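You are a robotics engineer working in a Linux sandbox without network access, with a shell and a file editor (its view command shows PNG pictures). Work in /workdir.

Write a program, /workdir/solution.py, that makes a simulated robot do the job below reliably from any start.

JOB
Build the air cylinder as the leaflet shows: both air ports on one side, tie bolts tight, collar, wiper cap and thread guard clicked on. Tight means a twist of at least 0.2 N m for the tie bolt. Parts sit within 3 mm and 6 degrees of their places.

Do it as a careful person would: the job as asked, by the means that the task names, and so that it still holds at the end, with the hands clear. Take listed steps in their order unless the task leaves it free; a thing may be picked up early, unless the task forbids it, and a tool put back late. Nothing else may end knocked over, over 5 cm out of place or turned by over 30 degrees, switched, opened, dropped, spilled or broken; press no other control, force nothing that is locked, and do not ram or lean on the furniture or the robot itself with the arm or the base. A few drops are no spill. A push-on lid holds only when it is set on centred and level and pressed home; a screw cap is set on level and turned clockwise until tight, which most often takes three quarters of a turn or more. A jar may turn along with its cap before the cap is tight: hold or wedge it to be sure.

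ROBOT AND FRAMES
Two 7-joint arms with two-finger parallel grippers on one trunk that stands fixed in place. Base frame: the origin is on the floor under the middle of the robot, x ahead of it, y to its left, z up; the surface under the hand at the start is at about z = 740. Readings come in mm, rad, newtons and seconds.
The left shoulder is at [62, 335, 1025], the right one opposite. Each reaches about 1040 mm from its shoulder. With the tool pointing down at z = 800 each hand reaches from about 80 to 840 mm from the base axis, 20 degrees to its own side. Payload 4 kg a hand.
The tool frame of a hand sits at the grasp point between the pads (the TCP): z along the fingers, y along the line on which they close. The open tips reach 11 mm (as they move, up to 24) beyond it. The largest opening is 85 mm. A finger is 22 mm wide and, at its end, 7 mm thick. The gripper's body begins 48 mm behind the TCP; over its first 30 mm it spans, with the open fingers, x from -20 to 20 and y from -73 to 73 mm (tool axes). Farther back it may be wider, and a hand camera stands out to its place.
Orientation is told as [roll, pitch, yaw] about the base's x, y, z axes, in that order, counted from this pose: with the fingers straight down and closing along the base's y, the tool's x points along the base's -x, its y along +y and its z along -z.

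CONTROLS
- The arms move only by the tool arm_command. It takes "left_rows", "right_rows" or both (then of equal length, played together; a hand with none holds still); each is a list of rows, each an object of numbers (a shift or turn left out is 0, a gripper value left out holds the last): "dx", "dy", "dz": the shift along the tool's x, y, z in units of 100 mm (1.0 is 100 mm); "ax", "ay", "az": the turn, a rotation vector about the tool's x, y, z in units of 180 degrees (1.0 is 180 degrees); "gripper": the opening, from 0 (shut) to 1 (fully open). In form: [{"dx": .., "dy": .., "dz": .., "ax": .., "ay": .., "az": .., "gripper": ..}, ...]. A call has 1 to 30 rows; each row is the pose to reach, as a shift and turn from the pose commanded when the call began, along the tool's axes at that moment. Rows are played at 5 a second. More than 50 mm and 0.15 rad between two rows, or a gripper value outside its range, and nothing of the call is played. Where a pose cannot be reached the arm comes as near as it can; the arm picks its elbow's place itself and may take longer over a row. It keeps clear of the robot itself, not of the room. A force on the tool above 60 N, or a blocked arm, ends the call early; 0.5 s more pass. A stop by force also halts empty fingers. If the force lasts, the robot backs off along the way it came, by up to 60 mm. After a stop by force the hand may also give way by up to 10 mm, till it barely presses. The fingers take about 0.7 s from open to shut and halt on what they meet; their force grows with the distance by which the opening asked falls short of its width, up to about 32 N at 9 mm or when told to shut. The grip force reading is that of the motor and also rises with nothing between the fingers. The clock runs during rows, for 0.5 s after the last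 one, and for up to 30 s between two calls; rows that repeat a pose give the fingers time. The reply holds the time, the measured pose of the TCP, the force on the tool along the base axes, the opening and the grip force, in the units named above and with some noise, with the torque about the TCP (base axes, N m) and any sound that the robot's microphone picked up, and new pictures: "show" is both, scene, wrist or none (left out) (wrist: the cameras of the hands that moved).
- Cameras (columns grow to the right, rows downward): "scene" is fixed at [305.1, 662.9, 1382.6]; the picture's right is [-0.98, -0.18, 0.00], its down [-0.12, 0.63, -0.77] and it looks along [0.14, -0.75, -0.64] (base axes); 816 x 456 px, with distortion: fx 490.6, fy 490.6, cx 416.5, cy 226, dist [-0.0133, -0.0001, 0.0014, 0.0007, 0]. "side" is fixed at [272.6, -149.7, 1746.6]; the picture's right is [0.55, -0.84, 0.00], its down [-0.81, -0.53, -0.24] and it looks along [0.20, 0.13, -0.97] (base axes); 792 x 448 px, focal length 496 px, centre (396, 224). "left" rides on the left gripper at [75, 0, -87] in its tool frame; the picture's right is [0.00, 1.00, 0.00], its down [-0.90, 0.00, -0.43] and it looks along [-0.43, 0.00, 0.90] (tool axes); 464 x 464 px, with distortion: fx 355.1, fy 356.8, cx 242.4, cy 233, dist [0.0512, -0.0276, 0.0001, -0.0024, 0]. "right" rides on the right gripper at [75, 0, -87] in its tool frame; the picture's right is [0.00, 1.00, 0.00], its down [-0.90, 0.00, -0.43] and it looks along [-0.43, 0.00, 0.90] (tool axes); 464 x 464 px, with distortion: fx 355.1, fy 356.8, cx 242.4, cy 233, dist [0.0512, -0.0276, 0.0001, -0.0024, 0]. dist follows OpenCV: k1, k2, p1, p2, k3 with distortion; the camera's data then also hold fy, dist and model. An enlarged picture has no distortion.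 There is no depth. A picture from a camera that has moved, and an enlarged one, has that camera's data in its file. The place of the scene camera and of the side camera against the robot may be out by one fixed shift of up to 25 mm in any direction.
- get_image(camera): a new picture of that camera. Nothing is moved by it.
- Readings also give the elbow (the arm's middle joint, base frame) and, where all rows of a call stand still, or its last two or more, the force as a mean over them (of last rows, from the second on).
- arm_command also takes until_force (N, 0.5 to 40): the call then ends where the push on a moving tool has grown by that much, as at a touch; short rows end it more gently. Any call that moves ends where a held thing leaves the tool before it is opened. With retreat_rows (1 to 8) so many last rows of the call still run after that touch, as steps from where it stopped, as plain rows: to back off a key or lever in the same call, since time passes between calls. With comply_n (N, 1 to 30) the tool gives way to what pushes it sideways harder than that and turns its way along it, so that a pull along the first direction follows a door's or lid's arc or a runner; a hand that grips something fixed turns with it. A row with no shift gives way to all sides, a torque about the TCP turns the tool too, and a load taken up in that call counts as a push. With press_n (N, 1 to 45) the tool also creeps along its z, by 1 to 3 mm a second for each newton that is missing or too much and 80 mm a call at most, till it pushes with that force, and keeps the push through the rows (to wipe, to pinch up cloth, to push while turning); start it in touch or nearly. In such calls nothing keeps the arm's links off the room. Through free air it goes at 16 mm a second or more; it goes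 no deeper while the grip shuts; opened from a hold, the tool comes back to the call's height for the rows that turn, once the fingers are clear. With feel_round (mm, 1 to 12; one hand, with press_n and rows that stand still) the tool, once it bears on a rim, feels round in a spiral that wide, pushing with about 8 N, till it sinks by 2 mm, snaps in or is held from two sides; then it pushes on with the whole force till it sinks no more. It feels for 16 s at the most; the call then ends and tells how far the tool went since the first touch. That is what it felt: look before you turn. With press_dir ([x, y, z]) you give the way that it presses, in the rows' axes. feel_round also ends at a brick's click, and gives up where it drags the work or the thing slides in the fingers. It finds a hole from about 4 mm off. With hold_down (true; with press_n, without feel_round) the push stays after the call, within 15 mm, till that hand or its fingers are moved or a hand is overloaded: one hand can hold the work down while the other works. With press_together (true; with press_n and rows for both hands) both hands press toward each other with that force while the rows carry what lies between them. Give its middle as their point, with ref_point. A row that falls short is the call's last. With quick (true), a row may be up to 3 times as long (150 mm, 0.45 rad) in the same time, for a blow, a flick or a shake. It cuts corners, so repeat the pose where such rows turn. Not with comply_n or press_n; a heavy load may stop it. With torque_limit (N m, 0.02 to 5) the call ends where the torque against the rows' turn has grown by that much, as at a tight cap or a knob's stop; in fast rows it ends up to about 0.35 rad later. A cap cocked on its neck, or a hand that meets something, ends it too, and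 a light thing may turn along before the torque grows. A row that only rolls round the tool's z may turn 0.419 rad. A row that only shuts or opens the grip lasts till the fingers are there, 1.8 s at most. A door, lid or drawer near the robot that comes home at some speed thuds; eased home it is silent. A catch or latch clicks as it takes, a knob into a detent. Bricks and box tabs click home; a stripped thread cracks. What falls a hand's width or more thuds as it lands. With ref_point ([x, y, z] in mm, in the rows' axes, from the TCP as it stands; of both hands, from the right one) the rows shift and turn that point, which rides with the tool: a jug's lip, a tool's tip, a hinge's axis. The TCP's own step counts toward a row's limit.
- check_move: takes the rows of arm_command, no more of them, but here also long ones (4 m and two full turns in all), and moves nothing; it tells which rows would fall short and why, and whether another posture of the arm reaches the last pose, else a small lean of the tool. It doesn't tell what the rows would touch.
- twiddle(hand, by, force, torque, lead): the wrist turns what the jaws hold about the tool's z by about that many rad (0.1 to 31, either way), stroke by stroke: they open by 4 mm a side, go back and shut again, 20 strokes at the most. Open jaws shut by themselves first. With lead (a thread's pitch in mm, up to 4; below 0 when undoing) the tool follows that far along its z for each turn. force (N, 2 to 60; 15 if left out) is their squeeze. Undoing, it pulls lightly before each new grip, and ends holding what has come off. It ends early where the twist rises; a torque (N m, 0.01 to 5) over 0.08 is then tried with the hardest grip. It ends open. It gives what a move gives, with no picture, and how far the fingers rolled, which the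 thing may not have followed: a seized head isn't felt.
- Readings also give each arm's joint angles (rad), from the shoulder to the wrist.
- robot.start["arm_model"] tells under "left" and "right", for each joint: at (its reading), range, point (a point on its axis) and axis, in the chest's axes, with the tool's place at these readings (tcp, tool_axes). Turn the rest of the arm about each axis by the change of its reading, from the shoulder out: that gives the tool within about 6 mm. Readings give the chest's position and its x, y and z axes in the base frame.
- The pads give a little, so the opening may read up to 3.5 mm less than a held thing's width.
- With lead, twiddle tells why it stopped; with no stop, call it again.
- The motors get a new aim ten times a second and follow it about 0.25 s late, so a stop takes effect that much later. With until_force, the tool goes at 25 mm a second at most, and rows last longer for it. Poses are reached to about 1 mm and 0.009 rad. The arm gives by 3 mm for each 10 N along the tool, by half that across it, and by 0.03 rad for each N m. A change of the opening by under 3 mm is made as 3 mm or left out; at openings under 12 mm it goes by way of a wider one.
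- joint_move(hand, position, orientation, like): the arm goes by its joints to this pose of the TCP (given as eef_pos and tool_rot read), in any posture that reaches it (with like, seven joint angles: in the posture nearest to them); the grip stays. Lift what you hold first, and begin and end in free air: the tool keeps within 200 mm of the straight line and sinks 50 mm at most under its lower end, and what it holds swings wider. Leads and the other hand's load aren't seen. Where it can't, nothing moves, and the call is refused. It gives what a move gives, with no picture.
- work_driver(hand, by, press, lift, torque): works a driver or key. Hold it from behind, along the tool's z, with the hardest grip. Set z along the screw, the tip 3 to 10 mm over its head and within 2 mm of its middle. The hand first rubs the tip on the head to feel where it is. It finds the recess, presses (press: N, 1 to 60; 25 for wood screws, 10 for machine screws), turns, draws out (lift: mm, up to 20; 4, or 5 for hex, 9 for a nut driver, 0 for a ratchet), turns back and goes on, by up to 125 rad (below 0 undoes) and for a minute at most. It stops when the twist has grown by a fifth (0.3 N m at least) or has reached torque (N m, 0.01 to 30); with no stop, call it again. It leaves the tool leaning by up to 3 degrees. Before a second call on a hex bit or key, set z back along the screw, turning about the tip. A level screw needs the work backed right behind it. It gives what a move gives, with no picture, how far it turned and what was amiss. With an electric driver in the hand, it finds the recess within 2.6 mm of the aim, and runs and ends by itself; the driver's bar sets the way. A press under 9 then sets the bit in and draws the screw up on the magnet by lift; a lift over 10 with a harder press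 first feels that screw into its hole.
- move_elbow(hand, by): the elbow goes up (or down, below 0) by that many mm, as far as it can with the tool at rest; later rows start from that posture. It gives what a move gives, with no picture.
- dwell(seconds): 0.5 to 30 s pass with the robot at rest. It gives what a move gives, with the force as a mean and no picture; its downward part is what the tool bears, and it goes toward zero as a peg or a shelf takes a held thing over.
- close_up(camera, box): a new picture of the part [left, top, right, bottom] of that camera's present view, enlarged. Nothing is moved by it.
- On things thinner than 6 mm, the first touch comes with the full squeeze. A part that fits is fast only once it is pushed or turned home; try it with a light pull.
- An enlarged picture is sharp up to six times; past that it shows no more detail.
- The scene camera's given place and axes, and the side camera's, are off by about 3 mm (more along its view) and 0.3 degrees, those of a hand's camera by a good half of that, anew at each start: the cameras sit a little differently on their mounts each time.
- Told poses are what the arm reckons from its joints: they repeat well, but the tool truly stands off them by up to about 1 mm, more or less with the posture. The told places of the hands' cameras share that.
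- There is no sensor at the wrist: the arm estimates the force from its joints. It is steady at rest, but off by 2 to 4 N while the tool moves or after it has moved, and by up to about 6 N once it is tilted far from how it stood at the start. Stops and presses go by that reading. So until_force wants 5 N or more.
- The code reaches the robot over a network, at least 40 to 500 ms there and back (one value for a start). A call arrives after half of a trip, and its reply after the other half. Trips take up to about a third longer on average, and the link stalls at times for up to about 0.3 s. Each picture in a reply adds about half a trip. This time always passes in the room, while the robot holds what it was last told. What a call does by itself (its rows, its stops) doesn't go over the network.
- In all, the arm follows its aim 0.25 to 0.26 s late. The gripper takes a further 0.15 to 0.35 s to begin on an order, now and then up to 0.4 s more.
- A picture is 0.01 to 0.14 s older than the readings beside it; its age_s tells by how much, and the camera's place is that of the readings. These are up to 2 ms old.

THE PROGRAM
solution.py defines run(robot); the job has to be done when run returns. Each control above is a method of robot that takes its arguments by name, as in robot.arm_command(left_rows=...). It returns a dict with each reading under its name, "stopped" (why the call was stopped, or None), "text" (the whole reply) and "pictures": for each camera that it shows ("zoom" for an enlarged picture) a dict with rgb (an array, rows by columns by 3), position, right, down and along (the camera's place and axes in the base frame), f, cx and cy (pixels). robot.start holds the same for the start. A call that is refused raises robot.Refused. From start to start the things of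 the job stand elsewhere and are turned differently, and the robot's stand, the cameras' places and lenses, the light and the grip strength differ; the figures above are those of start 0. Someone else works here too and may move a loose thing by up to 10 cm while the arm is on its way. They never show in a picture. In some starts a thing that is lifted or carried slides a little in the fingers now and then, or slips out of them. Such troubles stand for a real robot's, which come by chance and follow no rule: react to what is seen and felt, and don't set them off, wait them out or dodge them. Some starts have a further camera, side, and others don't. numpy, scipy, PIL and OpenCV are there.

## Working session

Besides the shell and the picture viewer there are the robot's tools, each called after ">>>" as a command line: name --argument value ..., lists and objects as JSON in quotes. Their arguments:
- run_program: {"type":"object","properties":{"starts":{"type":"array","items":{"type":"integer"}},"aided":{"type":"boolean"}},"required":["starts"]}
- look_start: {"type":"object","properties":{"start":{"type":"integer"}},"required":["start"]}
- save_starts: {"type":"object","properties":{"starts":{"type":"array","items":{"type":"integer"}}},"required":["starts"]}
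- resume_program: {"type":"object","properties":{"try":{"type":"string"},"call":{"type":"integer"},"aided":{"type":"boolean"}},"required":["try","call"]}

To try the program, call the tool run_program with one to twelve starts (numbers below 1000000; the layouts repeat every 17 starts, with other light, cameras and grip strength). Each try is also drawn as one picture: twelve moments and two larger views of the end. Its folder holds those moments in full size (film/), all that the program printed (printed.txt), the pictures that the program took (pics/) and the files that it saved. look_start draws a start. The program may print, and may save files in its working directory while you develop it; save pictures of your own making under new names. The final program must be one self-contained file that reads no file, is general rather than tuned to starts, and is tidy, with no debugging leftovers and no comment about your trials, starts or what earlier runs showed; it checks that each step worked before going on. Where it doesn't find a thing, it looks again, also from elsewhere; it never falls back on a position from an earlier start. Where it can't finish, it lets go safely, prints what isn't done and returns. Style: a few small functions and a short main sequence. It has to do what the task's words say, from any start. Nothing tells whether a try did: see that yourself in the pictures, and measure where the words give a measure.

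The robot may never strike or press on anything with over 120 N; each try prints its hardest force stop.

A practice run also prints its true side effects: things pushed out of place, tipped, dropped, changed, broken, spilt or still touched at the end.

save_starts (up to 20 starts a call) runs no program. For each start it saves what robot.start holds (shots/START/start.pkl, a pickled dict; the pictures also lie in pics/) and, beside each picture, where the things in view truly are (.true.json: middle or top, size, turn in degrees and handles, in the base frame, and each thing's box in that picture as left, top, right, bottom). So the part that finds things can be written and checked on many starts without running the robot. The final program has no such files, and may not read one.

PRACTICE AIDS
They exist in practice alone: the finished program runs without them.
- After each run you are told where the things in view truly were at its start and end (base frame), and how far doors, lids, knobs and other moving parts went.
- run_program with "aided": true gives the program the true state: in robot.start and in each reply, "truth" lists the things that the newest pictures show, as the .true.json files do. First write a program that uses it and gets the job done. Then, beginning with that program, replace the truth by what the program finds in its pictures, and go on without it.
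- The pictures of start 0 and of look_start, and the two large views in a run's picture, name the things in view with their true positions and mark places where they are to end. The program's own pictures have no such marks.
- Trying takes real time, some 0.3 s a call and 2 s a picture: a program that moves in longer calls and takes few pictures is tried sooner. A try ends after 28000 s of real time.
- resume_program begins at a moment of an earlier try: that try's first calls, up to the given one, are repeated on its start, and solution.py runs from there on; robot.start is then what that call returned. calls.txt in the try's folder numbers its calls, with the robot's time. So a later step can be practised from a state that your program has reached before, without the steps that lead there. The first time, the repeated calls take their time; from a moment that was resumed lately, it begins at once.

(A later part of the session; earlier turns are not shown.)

```bash
cd /workdir; wc -l src/*.py; cat src/h_job.py
```

```text
  228 src/a_geometry.py
  167 src/b_view.py
  214 src/c_find.py
  214 src/d_bench.py
  200 src/e_arm.py
  231 src/f_plan.py
  292 src/g_moves.py
  236 src/h_job.py
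 1782 total


# ---------------------------------------------------------------- the job

# The steps of the leaflet: each part, and where it sits above the underside of the base.
STACK = (('barrel seal', 34), ('bumper ring', 40), ('piston rod', 24.5), ('piston seal', 53.7), ('guide ring', 63),
         ('magnet ring', 73), ('piston seal', 81), ('piston disc', 89.7), ('collar', 98), ('barrel', 38),
         ('stepped seal', 128), ('head', 131))
TOP = (('guide bush', 152), ('wiper cap', 169), ('thread guard', 185))
CROSSWISE = (0, 2, 1, 3)  # the corners of the head, in the order in which their bolts are worked on
BOLT_START = 30           # the height of a bolt's tip where its thread takes
RUN_DOWN = 33.5           # how far a bolt turns until it is about to bear on the head
TIGHT = 0.32              # N m
ATTEMPTS = 8


def seat(bench, name, height, corner=None):
    """The pose that a part is to have on the cylinder."""
    anchor = bench.anchor()
    place = np.zeros(3) if corner is None else rz(corner * np.pi / 2) @ HOLE
    return Part(name, np.append(anchor.point(place)[:2], bench.base.at[2] + height), anchor.Q)


def seated(part, goal):
    twist = abs(heading(part.Q @ goal.Q.T)) if part.shape.plate else 0
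    return abs(part.at[2] - goal.at[2]) < 3 and gap(part.at, goal.at) < 5 and tilt(part.Q) < 0.08 and twist < 0.022


def over_seat(view, home):
    """The pose at or above its seat in which the view shows a part best, and the score. A short part may hang askew."""
    def settle(guesses, reach):
        part = max((judge(view, guess, reach) for guess in guesses), key=lambda t: t[0])[1]
        at, Q, _ = view.fit(part.gauge, part.at, part.Q, 1, (0.4, 0.4, 2, 0.03, 0.03, 0.03))
        sunk = home.at[2] - at[2] + part.shape.radius * tilt(Q)
        score, part = judge(view, Part(home.name, at, Q), 0)
        return score * (sunk < 2.5 or tilt(Q) < 0.08), part

    found = [settle([home.raised(h) for h in np.arange(-3, 48, 1.5)], 0.7)]
    if found[0][0] < 0.25 and home.shape.height < 20:
        found.append(settle([Part(home.name, home.at + (h + slope * home.shape.radius) * UP, rz(a) @ ry(slope))
                             for h, a, slope in product(np.arange(0, 44, 3), SPINS[::3], (0.15, 0.3))], 2.5))
    return max(found, key=lambda t: t[0])


def inspect(cell, goal):
    """Looks for a part on the cylinder, from a second side unless it is seen in the pose that `goal()` gives."""
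    face, yaws, found = goal().shape.face[2] * UP, SPINS, [(0.18, None)]
    for _ in range(2):
        arm = view_cylinder(cell, cell.arms, goal().at + face + 10 * UP, yaws)
        home = goal()
        view = arm.zoom(np.vstack([home.showpiece(), home.raised(45).showpiece()]), 6)
        score, part = over_seat(view.hide(cell.bench.in_front_of(None, (home.at + face)[2])), home)
        found.append((score * (1.3 if seated(part, home) else 1), part))
        if score > 0.18 and seated(part, home):
            break
        yaws = yaws[np.cos(yaws - heading(arm.R @ DOWN)) < 0.4]
    return max(found, key=lambda t: t[0])[1]


def press_home(cell, part, home, force):
    """Pushes a part down with the tips of the fingers, which straddle the rod; one of them meets its high side."""
    opening, top = 2 * part.shape.face[0] + 2.3, part.shape.height
    above = part.at[2] - home.at[2] + 20
    hand, spins = cloud(opening + 10, opening), np.array([rz(a) for a in SPINS])
    relief, options = cell.bench.relief(cell.bench.flush_with(part)), []
    for arm, lean in product(cell.arms, (0, 0.3, -0.3, 0.56, -0.56, 0.7, -0.7)):
        R = spins @ tool(0, lean)
        at = home.at + top * UP - R @ [11 * np.sign(lean), 0, tip(opening)]
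        costs = effort(arm, relief, at, R, hand, above) + cell.change_over(arm) + 20 * abs(spins[..., 0] @ part.Q[:, 2])
        options.append((costs.min(), arm, at[costs.argmin()], R[costs.argmin()]))
    cost, arm, at, R = min(options, key=lambda t: t[0])
    if np.isfinite(cost):
        cell.travel(arm, at + above * UP, R, opening + 11)
        arm.grip(opening)
        arm.move(at - 3 * UP, step=3, touch=6)
        arm.press(force)
        arm.rise(15)
        arm.grip(opening + 11)


def best_plan(cell, parts, goal, entry):
    """The plan for that one of the parts which is best brought to the goal, and the part. A fallen one comes first."""
    options = [(plan_carry(cell, part, goal, entry, RECIPES[part.name]), part) for part in parts]
    return min(options, key=lambda t: t[0].cost + 12 * t[1].upright)


def fetch(cell, goal, astray=None):
    """Carries a loose part to the cylinder; by way of the table if it has fallen over, or if one arm can't.

    `astray` is a part that sits badly on the cylinder, and is to be set on anew.
    """
    bench, name = cell.bench, goal().name
    entry = max(s[:, 2].max() for part in bench.built for s in part.solids())
    if not astray and name in bench.missing():
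        raise Trouble(f'a {name} is not found')
    seen = astray and astray.shape.colour is not METAL and examine(cell, name, astray.middle)
    if seen and np.linalg.norm(seen.middle - astray.middle) < 12:
        astray = seen
    for detours_left in (2, 1, 0):
        plan, part = best_plan(cell, [astray] if astray else [part for part in bench.loose if part.name == name], goal(), entry)
        bar = plan.cost + 8 if not part.upright and name != 'tie bolt' else plan.cost - 6
        if astray and plan.arm or bar < 2 or not detours_left:
            break
        detour, spot = plan_aside(cell, part)
        if detour.cost + 12 * (not spot or not spot.upright) >= bar:
            break
        set_aside(cell, part, detour, spot)
        astray = None
    if plan.arm is None:
        if part.shape.reversible and tilt(part.Q) > 1.3:
            part.at, part.Q = part.reversed()
        raise Trouble(f'no arm can bring the {name} to the cylinder')
    if cell.witness is not plan.arm:
        view_cylinder(cell, [plan.arm], bench.anchor().point([0, 0, 40]))
    pick(cell, part, plan)
    put(cell, plan, goal, entry)


def mount(cell, attempt, name, height, corner=None):
    """Sets one part in its place and checks that it sits there."""
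    def goal():
        return seat(cell.bench, name, height, corner)

    def unclicked():
        return RECIPES[name].clicks and attempt < 3 and not any('snap' in arm.sounds for arm in cell.arms)

    part = inspect(cell, goal) if attempt else None
    if part is None or attempt % 2 == 0 and not seated(part, goal()):
        for arm in cell.arms:
            arm.sounds = ''
        if attempt and part is None:
            retrieve(cell, name)
        fetch(cell, goal, part)
        part = inspect(cell, goal)
    if part and (unclicked() or not seated(part, goal())) and name != 'tie bolt':
        press_home(cell, part, goal(), min(25 + 5 * attempt, 40))
        part = inspect(cell, goal)
    if part is None:
        raise Trouble(f'the {name} is not seen on the cylinder')
    if not seated(part, goal()) or unclicked():
        raise Trouble(f'the {name} is not home')
    cell.bench.built.append(Part(name, goal().at, rz(heading(part.Q))))


def screw(cell, bolt, angle):
    """Turns a bolt clockwise by `angle`, or until it is tight. Returns how far it went and whether it is tight."""
    grasp, spins = upright_grasp('tie bolt', 0, 151, 24.8), np.array([rz(a) for a in SPINS])
    at, R = tool_pose(grasp, bolt, spins)
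    relief = cell.bench.relief([bolt] + cell.bench.flush_with(bolt))
    costs = np.array([effort(arm, relief, at, R, cloud(38, 24.6), 30) + arm.strain(at, rz(1.3) @ R) + arm.strain(at, rz(-1.3) @ R)
                      + cell.change_over(arm) for arm in cell.arms])
    i, k = np.unravel_index(costs.argmin(), costs.shape)
    arm = cell.arms[i]
    cell.travel(arm, at[k] + 30 * UP, R[k], 38)
    locate_cylinder(cell, arm)
    if arm.move(tool_pose(grasp, bolt)[0], step=4, touch=6):
        raise arm.mishap('the fingers do not get down round the knob')
    turned, stopped = 0, ''
    while angle - turned > 0.2 and not stopped:
        reply = cell.robot.twiddle(hand=arm.hand, by=float(min(angle - turned, 31)), force=25, torque=TIGHT, lead=1)
        turned, stopped = turned + reply['fingers rolled'], arm.read(reply)
        bolt.at = bolt.at - reply['fingers rolled'] / (2 * np.pi) * UP
    arm.rise(25)
    return turned, 'torque' in stopped


def tighten(cell, attempt):
    """Runs the bolts down, then goes round them crosswise until none of them gives any more."""
    bolts = [part for part in cell.bench.built if part.name == 'tie bolt']
    for bolt in bolts:
        left = RUN_DOWN - (cell.bench.base.at[2] + BOLT_START - bolt.at[2]) * 2 * np.pi
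        if left > 1:
            screw(cell, bolt, left)
    for _ in range(8):
        results = [screw(cell, bolt, 2.5) for bolt in bolts]
        if all(tight and turned < 1 for turned, tight in results):
            return
    raise Trouble('the bolts do not get tight')


def get_ready(cell, attempt):
    """Finds the parts, calibrates the cameras, and brings the base within reach of both arms if it is far off."""
    for arm in cell.arms:
        arm.read(cell.robot.move_elbow(hand=arm.hand, by=100))
    survey(cell, attempt)
    for name in cell.bench.missing() * bool(cell.bench.built):
        retrieve(cell, name)
    if cell.bench.missing():
        raise Trouble('not found: ' + ', '.join(cell.bench.missing()))
    for arm in cell.arms[::-1]:
        if not arm.correction.any():
            calibrate(cell, arm)
    base = cell.bench.base
    if remoteness(cell, base.at) > 80:
        plan, spot = plan_aside(cell, base)
        if plan.arm and remoteness(cell, spot.at) < remoteness(cell, base.at) - 50:
            set_aside(cell, base, plan, spot)


def persist(cell, task, *args):
    """Carries out a task. After a trouble it empties the hand, looks the bench over, and tries again."""
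    for attempt in range(ATTEMPTS):
        try:
            put_back(cell)
            if attempt and task is not get_ready:
                survey(cell, attempt - 1)
            return task(cell, attempt, *args)
        except cell.faults as fault:
            print(f'Trouble: {fault}')
    raise Trouble('it went wrong too often')


def leave(cell):
    """Lets go of whatever is held, and takes the hands clear."""
    for step in (put_back, set_down, Cell.park):
        try:
            step(cell)
        except cell.faults as fault:
            print(f'Trouble: {fault}')


def run(robot):
    cell = Cell(robot)
    steps = [('find the parts', get_ready)]
    steps += [(f'mount the {name}', mount, name, height) for name, height in STACK]
    steps += [(f'set in tie bolt {k + 1}', mount, 'tie bolt', BOLT_START, corner) for k, corner in enumerate(CROSSWISE)]
    steps += [('tighten the tie bolts', tighten)]
    steps += [(f'mount the {name}', mount, name, height) for name, height in TOP]
    try:
        while steps:
            persist(cell, *steps[0][1:])
            steps.pop(0)
        print('The cylinder is assembled.')
    except Trouble:
        print('Not done: ' + '; '.join(step[0] for step in steps))
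    leave(cell)
```

```bash
cd /workdir; cat src/f_plan.py
```

```text
# ---------------------------------------------------------------- planning

@dataclass(frozen=True)
class Recipe:
    """How a part is held and set in. Heights count from its underside."""
    width: float            # between the pads while it is held
    tips: float = 1         # height of the finger tips
    aim: float = 0          # how far above its seat it is brought before it is let go
    slop: float = 2         # how much higher than that it may come to rest
    free: float = 0         # the height on the cylinder from which it may be left to slide down
    squeeze: float = 0      # the opening that is asked for to hold it
    lean: float = 0.6       # the most that the hand may lean
    sides: tuple = ()       # heights at which it may also be held from the side
    inside: float = 0       # for a soft ring that is held by its bore: the opening at which the fingers are free in it
    weight: float = 0       # N
    clicks: bool = False
    flips: bool = False     # whether it may be held like this while it is upside down, too


GRIP_ON_KNOB = 153
RECIPES = {
    'base': Recipe(80, 15, lean=0.75, weight=12),
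    'barrel seal': Recipe(31, 0.5, aim=3, slop=8, squeeze=35, lean=0, inside=26),
    'bumper ring': Recipe(31, aim=6.5, squeeze=31, lean=0.45),
    'piston rod': Recipe(16, 131, aim=-4, slop=14, sides=(110, 85), weight=4),
    'piston seal': Recipe(48.8, free=84, lean=0.75),
    'guide ring': Recipe(48.8, free=84, lean=0.75),
    'magnet ring': Recipe(47, free=84, lean=0.75),
    'piston disc': Recipe(48.3, free=180),
    'collar': Recipe(28, aim=2, free=180, clicks=True),
    'barrel': Recipe(57, 79, free=58, sides=(70,)),
    'stepped seal': Recipe(20.6, 2.3, aim=3.5, slop=6, squeeze=24.6, lean=0, inside=17.6),
    'head': Recipe(34, 28, aim=-2, slop=5, lean=0.45, weight=4.5),
    'tie bolt': Recipe(24.8, 141, aim=-2, slop=8, sides=(GRIP_ON_KNOB,)),
    'guide bush': Recipe(23.2, 18, aim=-2, slop=4.5, sides=(22,)),
    'wiper cap': Recipe(32.4, 2, aim=5, slop=6, clicks=True),
    'thread guard': Recipe(19, 4, aim=8, slop=6, clicks=True),
}
# Further holds on a fallen part, which only serve to set it down elsewhere.
SPARE_HOLDS = {
    'barrel seal': Recipe(46, 0.5, squeeze=46, sides=(2,)),
    'bumper ring': Recipe(31, squeeze=31, sides=(4, 9)),
    'piston seal': Recipe(48.8, sides=(4, 9)),
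    'guide ring': Recipe(48.8, sides=(4, 9)),
    'magnet ring': Recipe(47, sides=(4, 8)),
    'piston disc': Recipe(48.3, sides=(4, 8)),
    'collar': Recipe(28, sides=(5, 10)),
    'barrel': Recipe(57, 79, sides=(48,)),
    'stepped seal': Recipe(46, 0.5, squeeze=46, lean=0.75, sides=(7,), flips=True),
    'head': Recipe(34, 27, lean=1),
    'tie bolt': Recipe(6, 141, lean=-1, sides=(115, 85, 55)),
    'guide bush': Recipe(23.2, 18, sides=(14,)),
    'wiper cap': Recipe(32.4, 1, lean=0.75, sides=(6.5, 12), flips=True),
    'thread guard': Recipe(19, 4, lean=0.75, sides=(4, 9, 13.5), flips=True),
}
ELBOW_ROOM = 115  # kept between the elbow and the wall on the right
CRUISE = 960  # things are carried above this height


def spread(name, recipe):
    """The opening with which a part is approached and let go."""
    return recipe.inside or min(OPEN, max(recipe.width, 2 * SHAPES[name].face[1] * (recipe.tips < 2)) + 14)


@lru_cache(None)
def cloud(opening, width):
    """Points on the hand, and for each the clearance that it should keep below itself."""
    P = np.vstack(gripper(opening, tip(width), 8, 3))
    return P, 0.15 * (tip(width) - P[:, 2])


def upright_grasp(name, lean, tips, width):
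    """A part in the frame of a hand that leans over it, with the fingers' lowest corner at height `tips`.

    The part's axis runs through the middle of what the pads cover of it.
    """
    R, side, slope = tool(0, lean), np.copysign(1, lean), np.tan(abs(lean)) + 1e-9
    depth = 0.6 * min(SHAPES[name].height - tips, 20)
    inward = (min(depth / slope, 22 / np.cos(lean) - depth * slope) - depth * slope) / 2
    return Part(name, (R @ [11 * side, 0, tip(width)] + [side * inward, 0, -tips]) @ R, R.T)


def grasps(name, recipe):
    """The ways to hold a part, with their costs. One that is pressed on while it is held needs a nearly upright hand."""
    most = 0.15 if recipe.clicks and not recipe.free else recipe.lean
    leans = [0] + [side * lean for lean in (0.07, 0.15, 0.3, 0.45, 0.6, 0.75, 1) for side in (1, -1)]
    found = [(0, upright_grasp(name, lean, recipe.tips, recipe.width)) for lean in leans if abs(lean) <= most]
    found += [(0, Part(name, *grasp.reversed())) for _, grasp in found if recipe.flips]
    for depth, height, lean, side in product((7, 3), recipe.sides, np.radians(np.arange(30, 140, 15)), (-1, 1)):
        R = tool(0, side * lean)
        found.append((3.5 - depth / 2, Part(name, np.array([0, 0, tip(recipe.width) - depth]) - height * UP @ R, R.T)))
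    return found


def shows_tip(grasp):
    """Whether the camera sees the far end of a bolt that is held like this, past its knob."""
    end, knob = (unit(grasp.point([0, 0, height]) - CAMERA) for height in (0, GRIP_ON_KNOB))
    return end @ OPTICS[2] > 0.87 and end @ knob < np.cos(0.2)


def tool_pose(grasp, part, spin=LEVEL):
    """Where the tool is while it has this grasp on the part, for one spin about the part's axis or for many."""
    R = part.Q @ spin @ grasp.Q.T
    return part.at - R @ grasp.at, R


def placed(points, at, R):
    return at[..., None, :] + points @ np.swapaxes(R, -1, -2)


def way_up(arm, at, R, points, floor):
    """Poses that take the points straight up above `floor`, tipped where the arm's reach ends."""
    height = np.maximum(floor - placed(points, at, R)[..., 2].min(-1), 0)[..., None]
    return [(at + share * height * UP, arm.within_reach(at + share * height * UP, R)) for share in (0.25, 0.5, 0.75, 1)]


def effort(arm, relief, at, R, hand, lift=0, load=None):
    """The cost of working at each of these tool poses, of rising from it by `lift`, and of the way on up."""
    weight = RECIPES[load.name].weight if load else 0
    cost = 1.5 * np.arccos(np.clip(-R[:, 2, 2], -1, 1)) + arm.strain(at, R, weight) + arm.strain(at + lift * UP, R, weight)
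    cost += relief.crowding(arm.elbow(at, R)[:, None] - [0, ELBOW_ROOM, 0]) + np.where(abs(R[:, 2, 1]) < 0.3, 0, np.inf)
    k = np.isfinite(cost)
    if k.any():
        points = np.vstack([hand[0][::2], *(load.solids() if load else [])])
        way = way_up(arm, (at + lift * UP)[k], R[k], points, CRUISE)
        crowding = relief.crowding(placed(hand[0], at[k], R[k]), hand[1])
        for stop, tipped in way:
            angle = np.linalg.norm(tipped[..., 2] - R[k, :, 2], axis=1)
            if angle.max() > 0.01:
                crowding = np.maximum(crowding, np.where(angle > 0.01, relief.crowding(placed(points, stop, tipped)), 0))
        cost[k] += crowding + angle + arm.strain(stop, tipped) / 2
    return cost


def clearing(part):
    """How far above the grasp the hand looks at a part, which is also how far it first lifts it."""
    return max(50, part.shape.height - RECIPES[part.name].tips + 25) if part.upright else 70


@dataclass
class Plan:
    cost: float
    arm: Arm = None
    recipe: Recipe = None
    grasp: Part = None
    spin: np.ndarray = None  # about the part's axis, between its pose in the grasp and its goal
    rise: float = 0          # how far above its aim the part is let go, for the hand to stay off the rod


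def plan_carry(cell, part, goal, entry, recipe):
    """The cheapest way to carry a part to `goal`, coming down from the height `entry`."""
    bench, hand = cell.bench, cloud(spread(part.name, recipe), recipe.width)
    spins = np.array([rz(a) for a in ((0, np.pi) if part.name == 'base' else SPINS)])
    around, beside = bench.relief([part]), bench.relief([part] + bench.flush_with(goal))
    best, aim = Plan(np.inf), goal.raised(max(recipe.aim, 0))
    if recipe.inside and (not part.upright or part.at[2] > TABLE + RAILS + 3):
        return best
    for (dislike, grasp), arm in product(grasps(part.name, recipe), cell.arms):
        if goal.gauge is KNOB and not shows_tip(grasp):
            continue
        take = dislike + effort(arm, around, *tool_pose(grasp, part, spins), hand, clearing(part), grasp)
        if take.min() >= best.cost:
            continue
        at, R = tool_pose(grasp, aim, spins)
        rises = beside.rises(placed(hand[0][hand[0][:, 2] < -47], at, R)).clip(0)[..., None] * bool(recipe.free)
        rise, clear = rises[3], np.minimum(rises[-1], rises[3] + 20)
        put = effort(arm, beside, at + clear * UP, R, hand, np.maximum(entry + 12 - aim.at[2] - clear, 0), grasp)
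        put += (0.01 * rise + 8 * (rise > max(TABLE + recipe.free - aim.at[2], 0)))[:, 0]
        i, j = [(take + put).argmin()] * 2 if part.shape.plate else (take.argmin(), put.argmin())
        cost = take[i] + put[j] + cell.change_over(arm)
        if cost < best.cost:
            best = Plan(cost, arm, recipe, Part(part.name, grasp.at, grasp.Q @ spins[i].T), spins[j] @ spins[i].T, rise[j, 0])
    return best


def plan_look(cell, arms, target, yaws, leans, distances, unlike=()):
    """The cost, the arm and the tool pose of the best view of a point, preferably from elsewhere than some earlier views."""
    choices = list(product(yaws, leans, distances))
    R = np.array([tool(yaw, lean) for yaw, lean, _ in choices])
    at = np.array([target - Rk @ (CAMERA + distance * OPTICS[2]) for Rk, (_, _, distance) in zip(R, choices)])
    liking = np.array([abs(lean - leans[0]) * 5 + abs(distance - distances[0]) / 80 for _, lean, distance in choices])
    liking += sum(30 * np.exp(9 * (R @ OPTICS[2] @ unit(target - view.eye) - 1)) for view in unlike)
    relief, eyes = cell.bench.relief(), at + R @ CAMERA
    in_way = Relief(cell.bench.beside(target)).rises(np.linspace(target, eyes, 40, axis=1)[:, 8:])[5] > 0
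    costs = np.array([effort(arm, relief, at, R, cloud(OPEN, OPEN)) + liking + 4 * in_way + cell.change_over(arm) for arm in arms])
    i, k = np.unravel_index(costs.argmin(), costs.shape)
    return costs[i, k], arms[i], at[k], R[k]


def remoteness(cell, places):
    """How far beyond the comfortable reach of both arms these places lie."""
    near, far = np.sort([gap(places, arm.shoulder) for arm in cell.arms], 0)
    return np.maximum(0, far - 620) + 3 * np.maximum(0, near - 610)


def free_spots(cell, part, Q):
    """Clear places on the table for a part in this orientation, the best first, with their costs."""
    places, relief, r = cell.bench.free_places(), cell.bench.relief([part]), 0.7 * part.shape.radius
    outline = np.vstack([box((-r, r), (-r, r), (0, part.shape.height), 14), *part.shape.hulls]) @ Q.T
    room = relief.room(places[:, None] + outline).min(1)
    costs = np.where(room > 8, 60 / room.clip(1, 70) + remoteness(cell, places) / 15 + gap(places, [450, 0, 0]) / 300, np.inf)
    spots, underside = [], (np.vstack(part.shape.hulls) @ Q.T)[:, 2].min()
    while len(spots) < 3 and np.isfinite(costs.min()):
        k = costs.argmin()
        spots.append((costs[k], Part(part.name, places[k] - underside * UP, Q)))
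        costs[gap(places, places[k]) < 50] = np.inf
    return spots


def plan_aside(cell, part):
    """The cheapest way to carry a part to a clear place, and that place.

    It is stood up there if it can be; or else let go aslant, so that it falls onto its underside; or else laid down.
    """
    shape = part.shape
    slants = [slant for slant in (0.6, 1.05) if slant < np.arctan2(shape.radius, shape.height / 2) - 0.1]
    slants += [np.pi / 2] * bool(shape.height > shape.radius or tilt(part.Q) > 2)
    yaws = SPINS[::6] if shape.plate and not part.upright else [0]
    poses = [(0, rz(heading(part.Q) + yaw)) for yaw in yaws if part.name != 'tie bolt']
    poses += [(6 + 4 * slant ** 2 + 3 * np.cos(yaw), rz(yaw) @ ry(slant)) for slant, yaw in product(slants, SPINS[::6]) if not part.upright]
    recipes = [replace(RECIPES[part.name], aim=0, free=0, clicks=False)]
    recipes += [SPARE_HOLDS[part.name]] if part.name in SPARE_HOLDS and (recipes[0].inside or not part.upright) else []
    best = np.inf, Plan(np.inf), None
    for dislike, Q in sorted(poses, key=lambda t: t[0]):
        for (cost, goal), recipe in product(free_spots(cell, part, Q), recipes):
            if dislike + cost < best[0]:
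                plan = plan_carry(cell, part, goal.raised(1), TABLE, recipe)
                best = min(best, (dislike + cost + plan.cost, plan, goal), key=lambda t: t[0])
    return best[1:]
```

```bash
cd /workdir; cat src/g_moves.py
```

```text
# ---------------------------------------------------------------- moving and looking

class Cell:
    """The robot at its bench. One arm works at a time while the other one rests."""

    def __init__(self, robot):
        self.robot, self.bench = robot, Bench()
        self.arms = Arm(robot, 'left'), Arm(robot, 'right')
        self.faults = Trouble, robot.Refused
        self.views = []      # those of the last survey
        self.witness = None  # the arm that last located the cylinder; the two arms reckon a little differently

    def change_over(self, arm):
        return 0.5 * (gap(arm.at, arm.rest) < 10)

    def park(self, but=None):
        for arm in self.arms[::-1]:
            if arm is not but and gap(arm.at, arm.rest) > 10:
                self.swing(arm, arm.rest, tool(np.pi), None if arm.load else OPEN)

    def travel(self, arm, at, R, opening=None):
        self.park(but=arm)
        self.swing(arm, at, R, opening)

    def swing(self, arm, at, R, opening):
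        """Goes up, across by the joints on a path that is clear, and carefully down to a pose."""
        relief = self.bench.relief()
        points = np.vstack([cloud(OPEN, 0)[0][::3], *(arm.load.solids() if arm.load else [])])

        def route(at, R, floor, inward):
            way = way_up(arm, at, R, points, floor)
            top, tipped = way[-1]
            inside = top + inward * unit(([400, 0, 0] - top) * [1, 1, 0])
            return (way[-1:] if np.allclose(tipped, R) else way) + [(inside, tipped)] * (inward > 0)

        for floor, inward in ((CRUISE, 0), (CRUISE + 40, 0), (CRUISE + 40, 60), (CRUISE + 80, 90)):
            for stop, tipped in route(*arm.aim, floor, inward):
                if np.linalg.norm(stop - arm.at) > 3:
                    arm.move(stop, tipped)
            *down, top = route(at, R, floor, inward)
            if relief.crowding(placed(points, *arm.poses(np.linspace(arm.joints, arm.posture(*top), 24)))).max() < 1:
                break
        arm.jump(*top, arm.posture(*top))
        for pose in down[::-1] + [(at, R)]:
            if arm.move(*pose, touch=12, opening=opening):
                raise arm.mishap('something is in the way of the hand')


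def survey(cell, count):
    """Pictures the bench from above with both hands, and takes note of what stands where.

    Surveys in a row are made from different places, and every other one trusts nothing that was found before.
    """
    R, views, shift = tool(np.pi, -0.445), [], ((0, 0), (-50, 60), (20, -50))[count % 3]
    cell.park()
    for arm, places in zip(cell.arms, (((450, 180), (700, 180), (450, -80)), ((700, -100), (720, -360), (450, -350)))):
        for place in places:
            at = np.append(np.add(place, shift), 1190) - R @ CAMERA
            cell.travel(arm, at, arm.within_reach(at, R), OPEN)
            views.append(arm.picture())
        arm.grey = np.median([view.grey for view in views[-3:]], 0)
    cell.views = views
    cell.bench.update(views, afresh=count % 2)


def examine(cell, name, near):
    """Looks at a place from three sides. Returns the part in whatever pose it has there, or None."""
    arms, views = cell.arms, []
    for _ in range(3):
        cost, arm, at, R = plan_look(cell, arms, near, SPINS, (0.1, 0.3, -0.1, -0.3), (300, 340, 380), views)
        if np.isfinite(cost):
            cell.travel(arm, at, R, OPEN)
            arms, views = [arm], views + [arm.zoom(near[None], 130)]
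    score, part = cell.bench.identify(views, name, near) if views else (0, None)
    return part if score > 0.22 else None


def retrieve(cell, name):
    """Finds out where and how the loose parts of this name lie, after one may have been dropped or knocked over."""
    bench = cell.bench
    doubtful = [part for part in bench.loose if part.name == name and part.gauge is not KNOB]
    for part in doubtful[:]:
        bench.remove(part)
        seen = examine(cell, name, part.middle)
        if seen:
            bench.add(seen)
            doubtful.remove(part)
    for near in bench.hints(cell.views, name) if name in bench.missing() else []:
        seen = name in bench.missing() and examine(cell, name, near)
        if seen:
            bench.add(seen)
    for part in doubtful:
        if name in bench.missing():
            bench.add(part)


def look(cell, arm, part, reach, play):
    """A close look at a part: its pose, how well that fits, and the picture."""
    view = arm.zoom(part.showpiece(), reach + 4)
    view.hide(cell.bench.in_front_of(part, part.point([0, 0, part.shape.face[2]])[2]))
    view.hide(arm.held().solids() if arm.load else [])
    at, Q, score = view.fit(part.gauge, part.at, part.Q, reach, play)
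    return Part(part.name, at, Q), score, view


def locate_cylinder(cell, arm):
    """Measures where the cylinder stands, if the arm's camera has enough of it in sight."""
    anchor = cell.bench.anchor()
    seen, score, view = look(cell, arm, anchor, 6, (2, 2, 0.4, 0, 0, 0.03))
    if view.in_sight(anchor) > 0.2:
        if score < 0.3:
            raise Trouble('the cylinder does not stand where it stood')
        cell.bench.shift_cylinder(anchor, seen.at, seen.Q)
        cell.witness = arm


def view_cylinder(cell, arms, target, yaws=SPINS):
    """Brings the camera of one of the arms to bear on a point of the cylinder, locates it, and returns that arm."""
    _, arm, at, R = plan_look(cell, arms, target, yaws, (0.3, 0.15, 0.45, 0), (210, 250, 290, 330))
    cell.travel(arm, at, R, OPEN)
    locate_cylinder(cell, arm)
    return arm


def calibrate(cell, arm):
    """Finds how the arm's camera truly sits on its mount, by looking at one part from four sides."""
    def plan(part):
        return [plan_look(cell, [arm], part.point([0, 0, part.shape.face[2]]), SPINS[6 * k:6 * k + 5], (0, 0.2, -0.2, -0.4),
                          np.array([0, 30, -30, 70]) + (190, 260)[k % 2]) for k in range(4)]

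    def misses(x):
        spots = []
        for picture, spot in sightings:
            told, true = View(picture), View(picture, x[:6])
            spots.append(true.eye + true.axes @ told.axes.T @ (spot - told.eye) - x[6:])
        return np.r_[np.ravel(spots) / 0.2, x[:3] / 2, x[3:6] / 0.25, (x[8] - part.point(mark)[2]) / 0.5]

    parts = [p for p in cell.bench.built + cell.bench.loose if p.name in ('base', 'head', 'piston disc', 'guide ring', 'magnet ring')]
    part = min(parts, key=lambda p: max(gap(p.at, arm.shoulder), 560) + 150 * (not p.shape.plate))
    mark, sightings, arm.correction = [0, 0, part.shape.face[2]], [], np.zeros(6)
    for cost, _, at, R in plan(part):
        if np.isfinite(cost):
            cell.travel(arm, at, R, OPEN)
            seen, score, view = look(cell, arm, part, 9, (3, 3, 3, 0.003, 0.003, 0.05))
            if score < 0.2:
                raise Trouble(f'the {part.name} is not where it was')
            sightings.append((view.told, seen.point(mark)))
    if len(sightings) < 3:
        raise Trouble(f'the {part.name} cannot be seen from enough sides')
    arm.correction = least_squares(misses, np.r_[np.zeros(6), sightings[0][1]]).x[:6]


def measure_load(arm):
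    """Measures how the held part sits in the fingers."""
    part = arm.held()
    soft = RECIPES[part.name].squeeze and not RECIPES[part.name].inside
    squash = arm.R @ np.diag([1, (arm.width / 2 + 0.4) / part.shape.radius if soft else 1, 1]) @ arm.R.T
    play = (1.5, 1, 1.5, 0, 0, 0) if part.gauge is KNOB else (1.5, 1, 1.5, 0.015, 0.05, 0.015)
    view = arm.zoom(part.showpiece(), 10)
    at, Q, score = view.fit(part.gauge, part.at, squash @ part.Q, 5, play, 4.5, arm.R)
    if score < 0.35:
        at, Q, score = view.fit(part.gauge, part.at, squash @ part.Q, 7, play, 13.5, arm.R)
    if not credible(view, Part(part.name, at, Q), score) and (RECIPES[part.name].squeeze or score < 0.25):
        raise Trouble(f'the {part.name} is not seen in the fingers')
    arm.carry(Part(part.name, at, Rotation.from_matrix(np.linalg.solve(squash, Q)).as_matrix()))
    if part.gauge is KNOB:
        measure_tip(arm)


def find_tip(view, bolt):
    """The held bolt swung about its knob to where the view shows its tip, and the score."""
    knob = bolt.point([0, 0, GRIP_ON_KNOB])

    def swung(end):
        Q = turn(np.cross(bolt.Q[:, 2], unit(knob - end))) @ bolt.Q
        return knob - GRIP_ON_KNOB * Q[:, 2], Q

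    at, Q = swung(view.search(bolt.shape, bolt.at, bolt.Q, 20, pivot=GRIP_ON_KNOB)[0])
    found = []
    for offset in (0, 16, -16):  # one end of the thread is easily taken for the other
        sight = at + offset * Q[:, 2] - view.eye
        end, score = view.search(THREAD, *swung(view.eye + sight * ((at - view.eye) @ Q[:, 2]) / (sight @ Q[:, 2])), 7, GRIP_ON_KNOB)
        seen = Part(bolt.name, *swung(end))
        goes_on = view.search(STUB, seen.point([0, 0, -16]), seen.Q, 0)[1]
        found.append((score - max(goes_on, 0) / 2, seen))
    return max(found, key=lambda t: t[0])


def measure_tip(arm):
    """Measures where a held bolt points to. Its tip is seen against three backgrounds, so that their edges don't mislead."""
    (home, R), layers = arm.aim, []
    for shift in sorted((45, -45, 80, -80), key=lambda y: arm.strain(home + y * R[:, 1], R) + abs(y) / 50)[:2] + [0]:
        arm.move(home + shift * R[:, 1])
        view = arm.zoom(arm.held().point([(0, 0, -10), (0, 0, 20)]), 22)
        layers.append(view.rgb)
    view.layers = layers
    score, bolt = find_tip(view, arm.held())
    if score < 0.2:
        raise Trouble('the tip of the bolt is not seen')
    arm.carry(bolt)


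def pick(cell, part, plan):
    """Looks at a part once more from close by, grips it and lifts it."""
    arm, recipe, lift = plan.arm, plan.recipe, clearing(part) * UP
    at, R = tool_pose(plan.grasp, part)
    arm.release = spread(part.name, recipe)
    cell.travel(arm, at + lift, R, arm.release)
    seen, score, view = look(cell, arm, part, 8 if part.upright else 4, (2, 2, 0.2, 0, 0, 0.05 * bool(part.shape.plate)))
    if not credible(view, seen, score):
        raise Trouble(f'the {part.name} is not where it was')
    part.at, part.Q = seen.at, seen.Q
    at, R = tool_pose(plan.grasp, part)
    arm.move(at + lift - 10 * UP, R)
    if arm.move(at - 4 * bool(recipe.inside) * UP, step=4, touch=6) and arm.at[2] > at[2] + 2.5:
        raise arm.mishap(f'the fingers do not get down round the {part.name}')
    arm.grip(recipe.squeeze)
    if abs(arm.width - max(recipe.width, recipe.squeeze)) > 2.5 + 0.06 * recipe.width:
        arm.grip(arm.release)
        raise arm.mishap(f'the fingers missed the {part.name}')
    cell.bench.remove(part)
    arm.carry(part)
    arm.hold, arm.source = arm.width, (part, arm.at, arm.R)
    arm.move(at + 20 * UP, step=5)
    arm.move(at + lift, step=15)


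def lower(arm, height, slop):
    """Lowers the held part to a height, feeling for the hole if it meets a rim. Tells whether it got near enough."""
    for feel in (False,) if arm.load.name == 'tie bolt' else (False, True):
        if feel:
            arm.press(8, feel_round=4)
        arm.move(arm.aim[0] - max(arm.held().at[2] - height, 0) * UP, step=3, touch=6)
        if arm.held().at[2] < height + slop:
            return True
    return False


def put(cell, plan, goal, entry):
    """Lowers the held part from the height `entry` to the pose that `goal()` gives, and lets go of it."""
    arm, recipe, name = plan.arm, plan.recipe, plan.arm.load.name

    def pose(height):
        return tool_pose(arm.load, goal().raised(height - goal().at[2]), plan.spin)

    on_cylinder = cell.bench.flush_with(goal())
    cell.travel(arm, *pose(entry + 12))
    for _ in range(3):
        if on_cylinder or goal().upright and name in LONG:
            measure_load(arm)
        if on_cylinder:
            locate_cylinder(cell, arm)
        aim = goal().at[2] + recipe.aim + plan.rise
        arm.move(*pose(max(entry, aim) + 5), step=15)
        if lower(arm, aim, recipe.slop + plan.rise / 2):
            break
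        arm.rise(entry + 12 - arm.held().at[2])
    else:
        raise Trouble(f'the {name} does not go in')
    if recipe.clicks and not recipe.free:
        arm.press(25)
    arm.let_go()


def set_aside(cell, part, plan, goal):
    """Carries a part to another place on the table."""
    pick(cell, part, plan)
    put(cell, replace(plan, recipe=replace(plan.recipe, aim=-3, slop=8 if goal.upright else 20)), lambda: goal, goal.at[2])
    cell.bench.add(goal if goal.upright else examine(cell, goal.name, goal.middle) or goal)


def put_back(cell):
    """Returns whatever is held to where it was taken from, as it was gripped or else as it has been seen since."""
    for arm in cell.arms:
        if arm.load:
            part, *gripped = arm.source
            for at, R in (gripped, tool_pose(arm.load, part)):
                cell.travel(arm, at + clearing(part) * UP, R)
                if lower(arm, part.at[2] - 3, 12):
                    break
            cell.bench.add(part)
            arm.let_go()


def set_down(cell):
    """Lowers whatever is still held onto what is below it."""
    for arm in cell.arms:
        if arm.load:
            arm.move(arm.at - (arm.held().at[2] - TABLE) * UP, step=5, touch=6)
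            arm.let_go()
```

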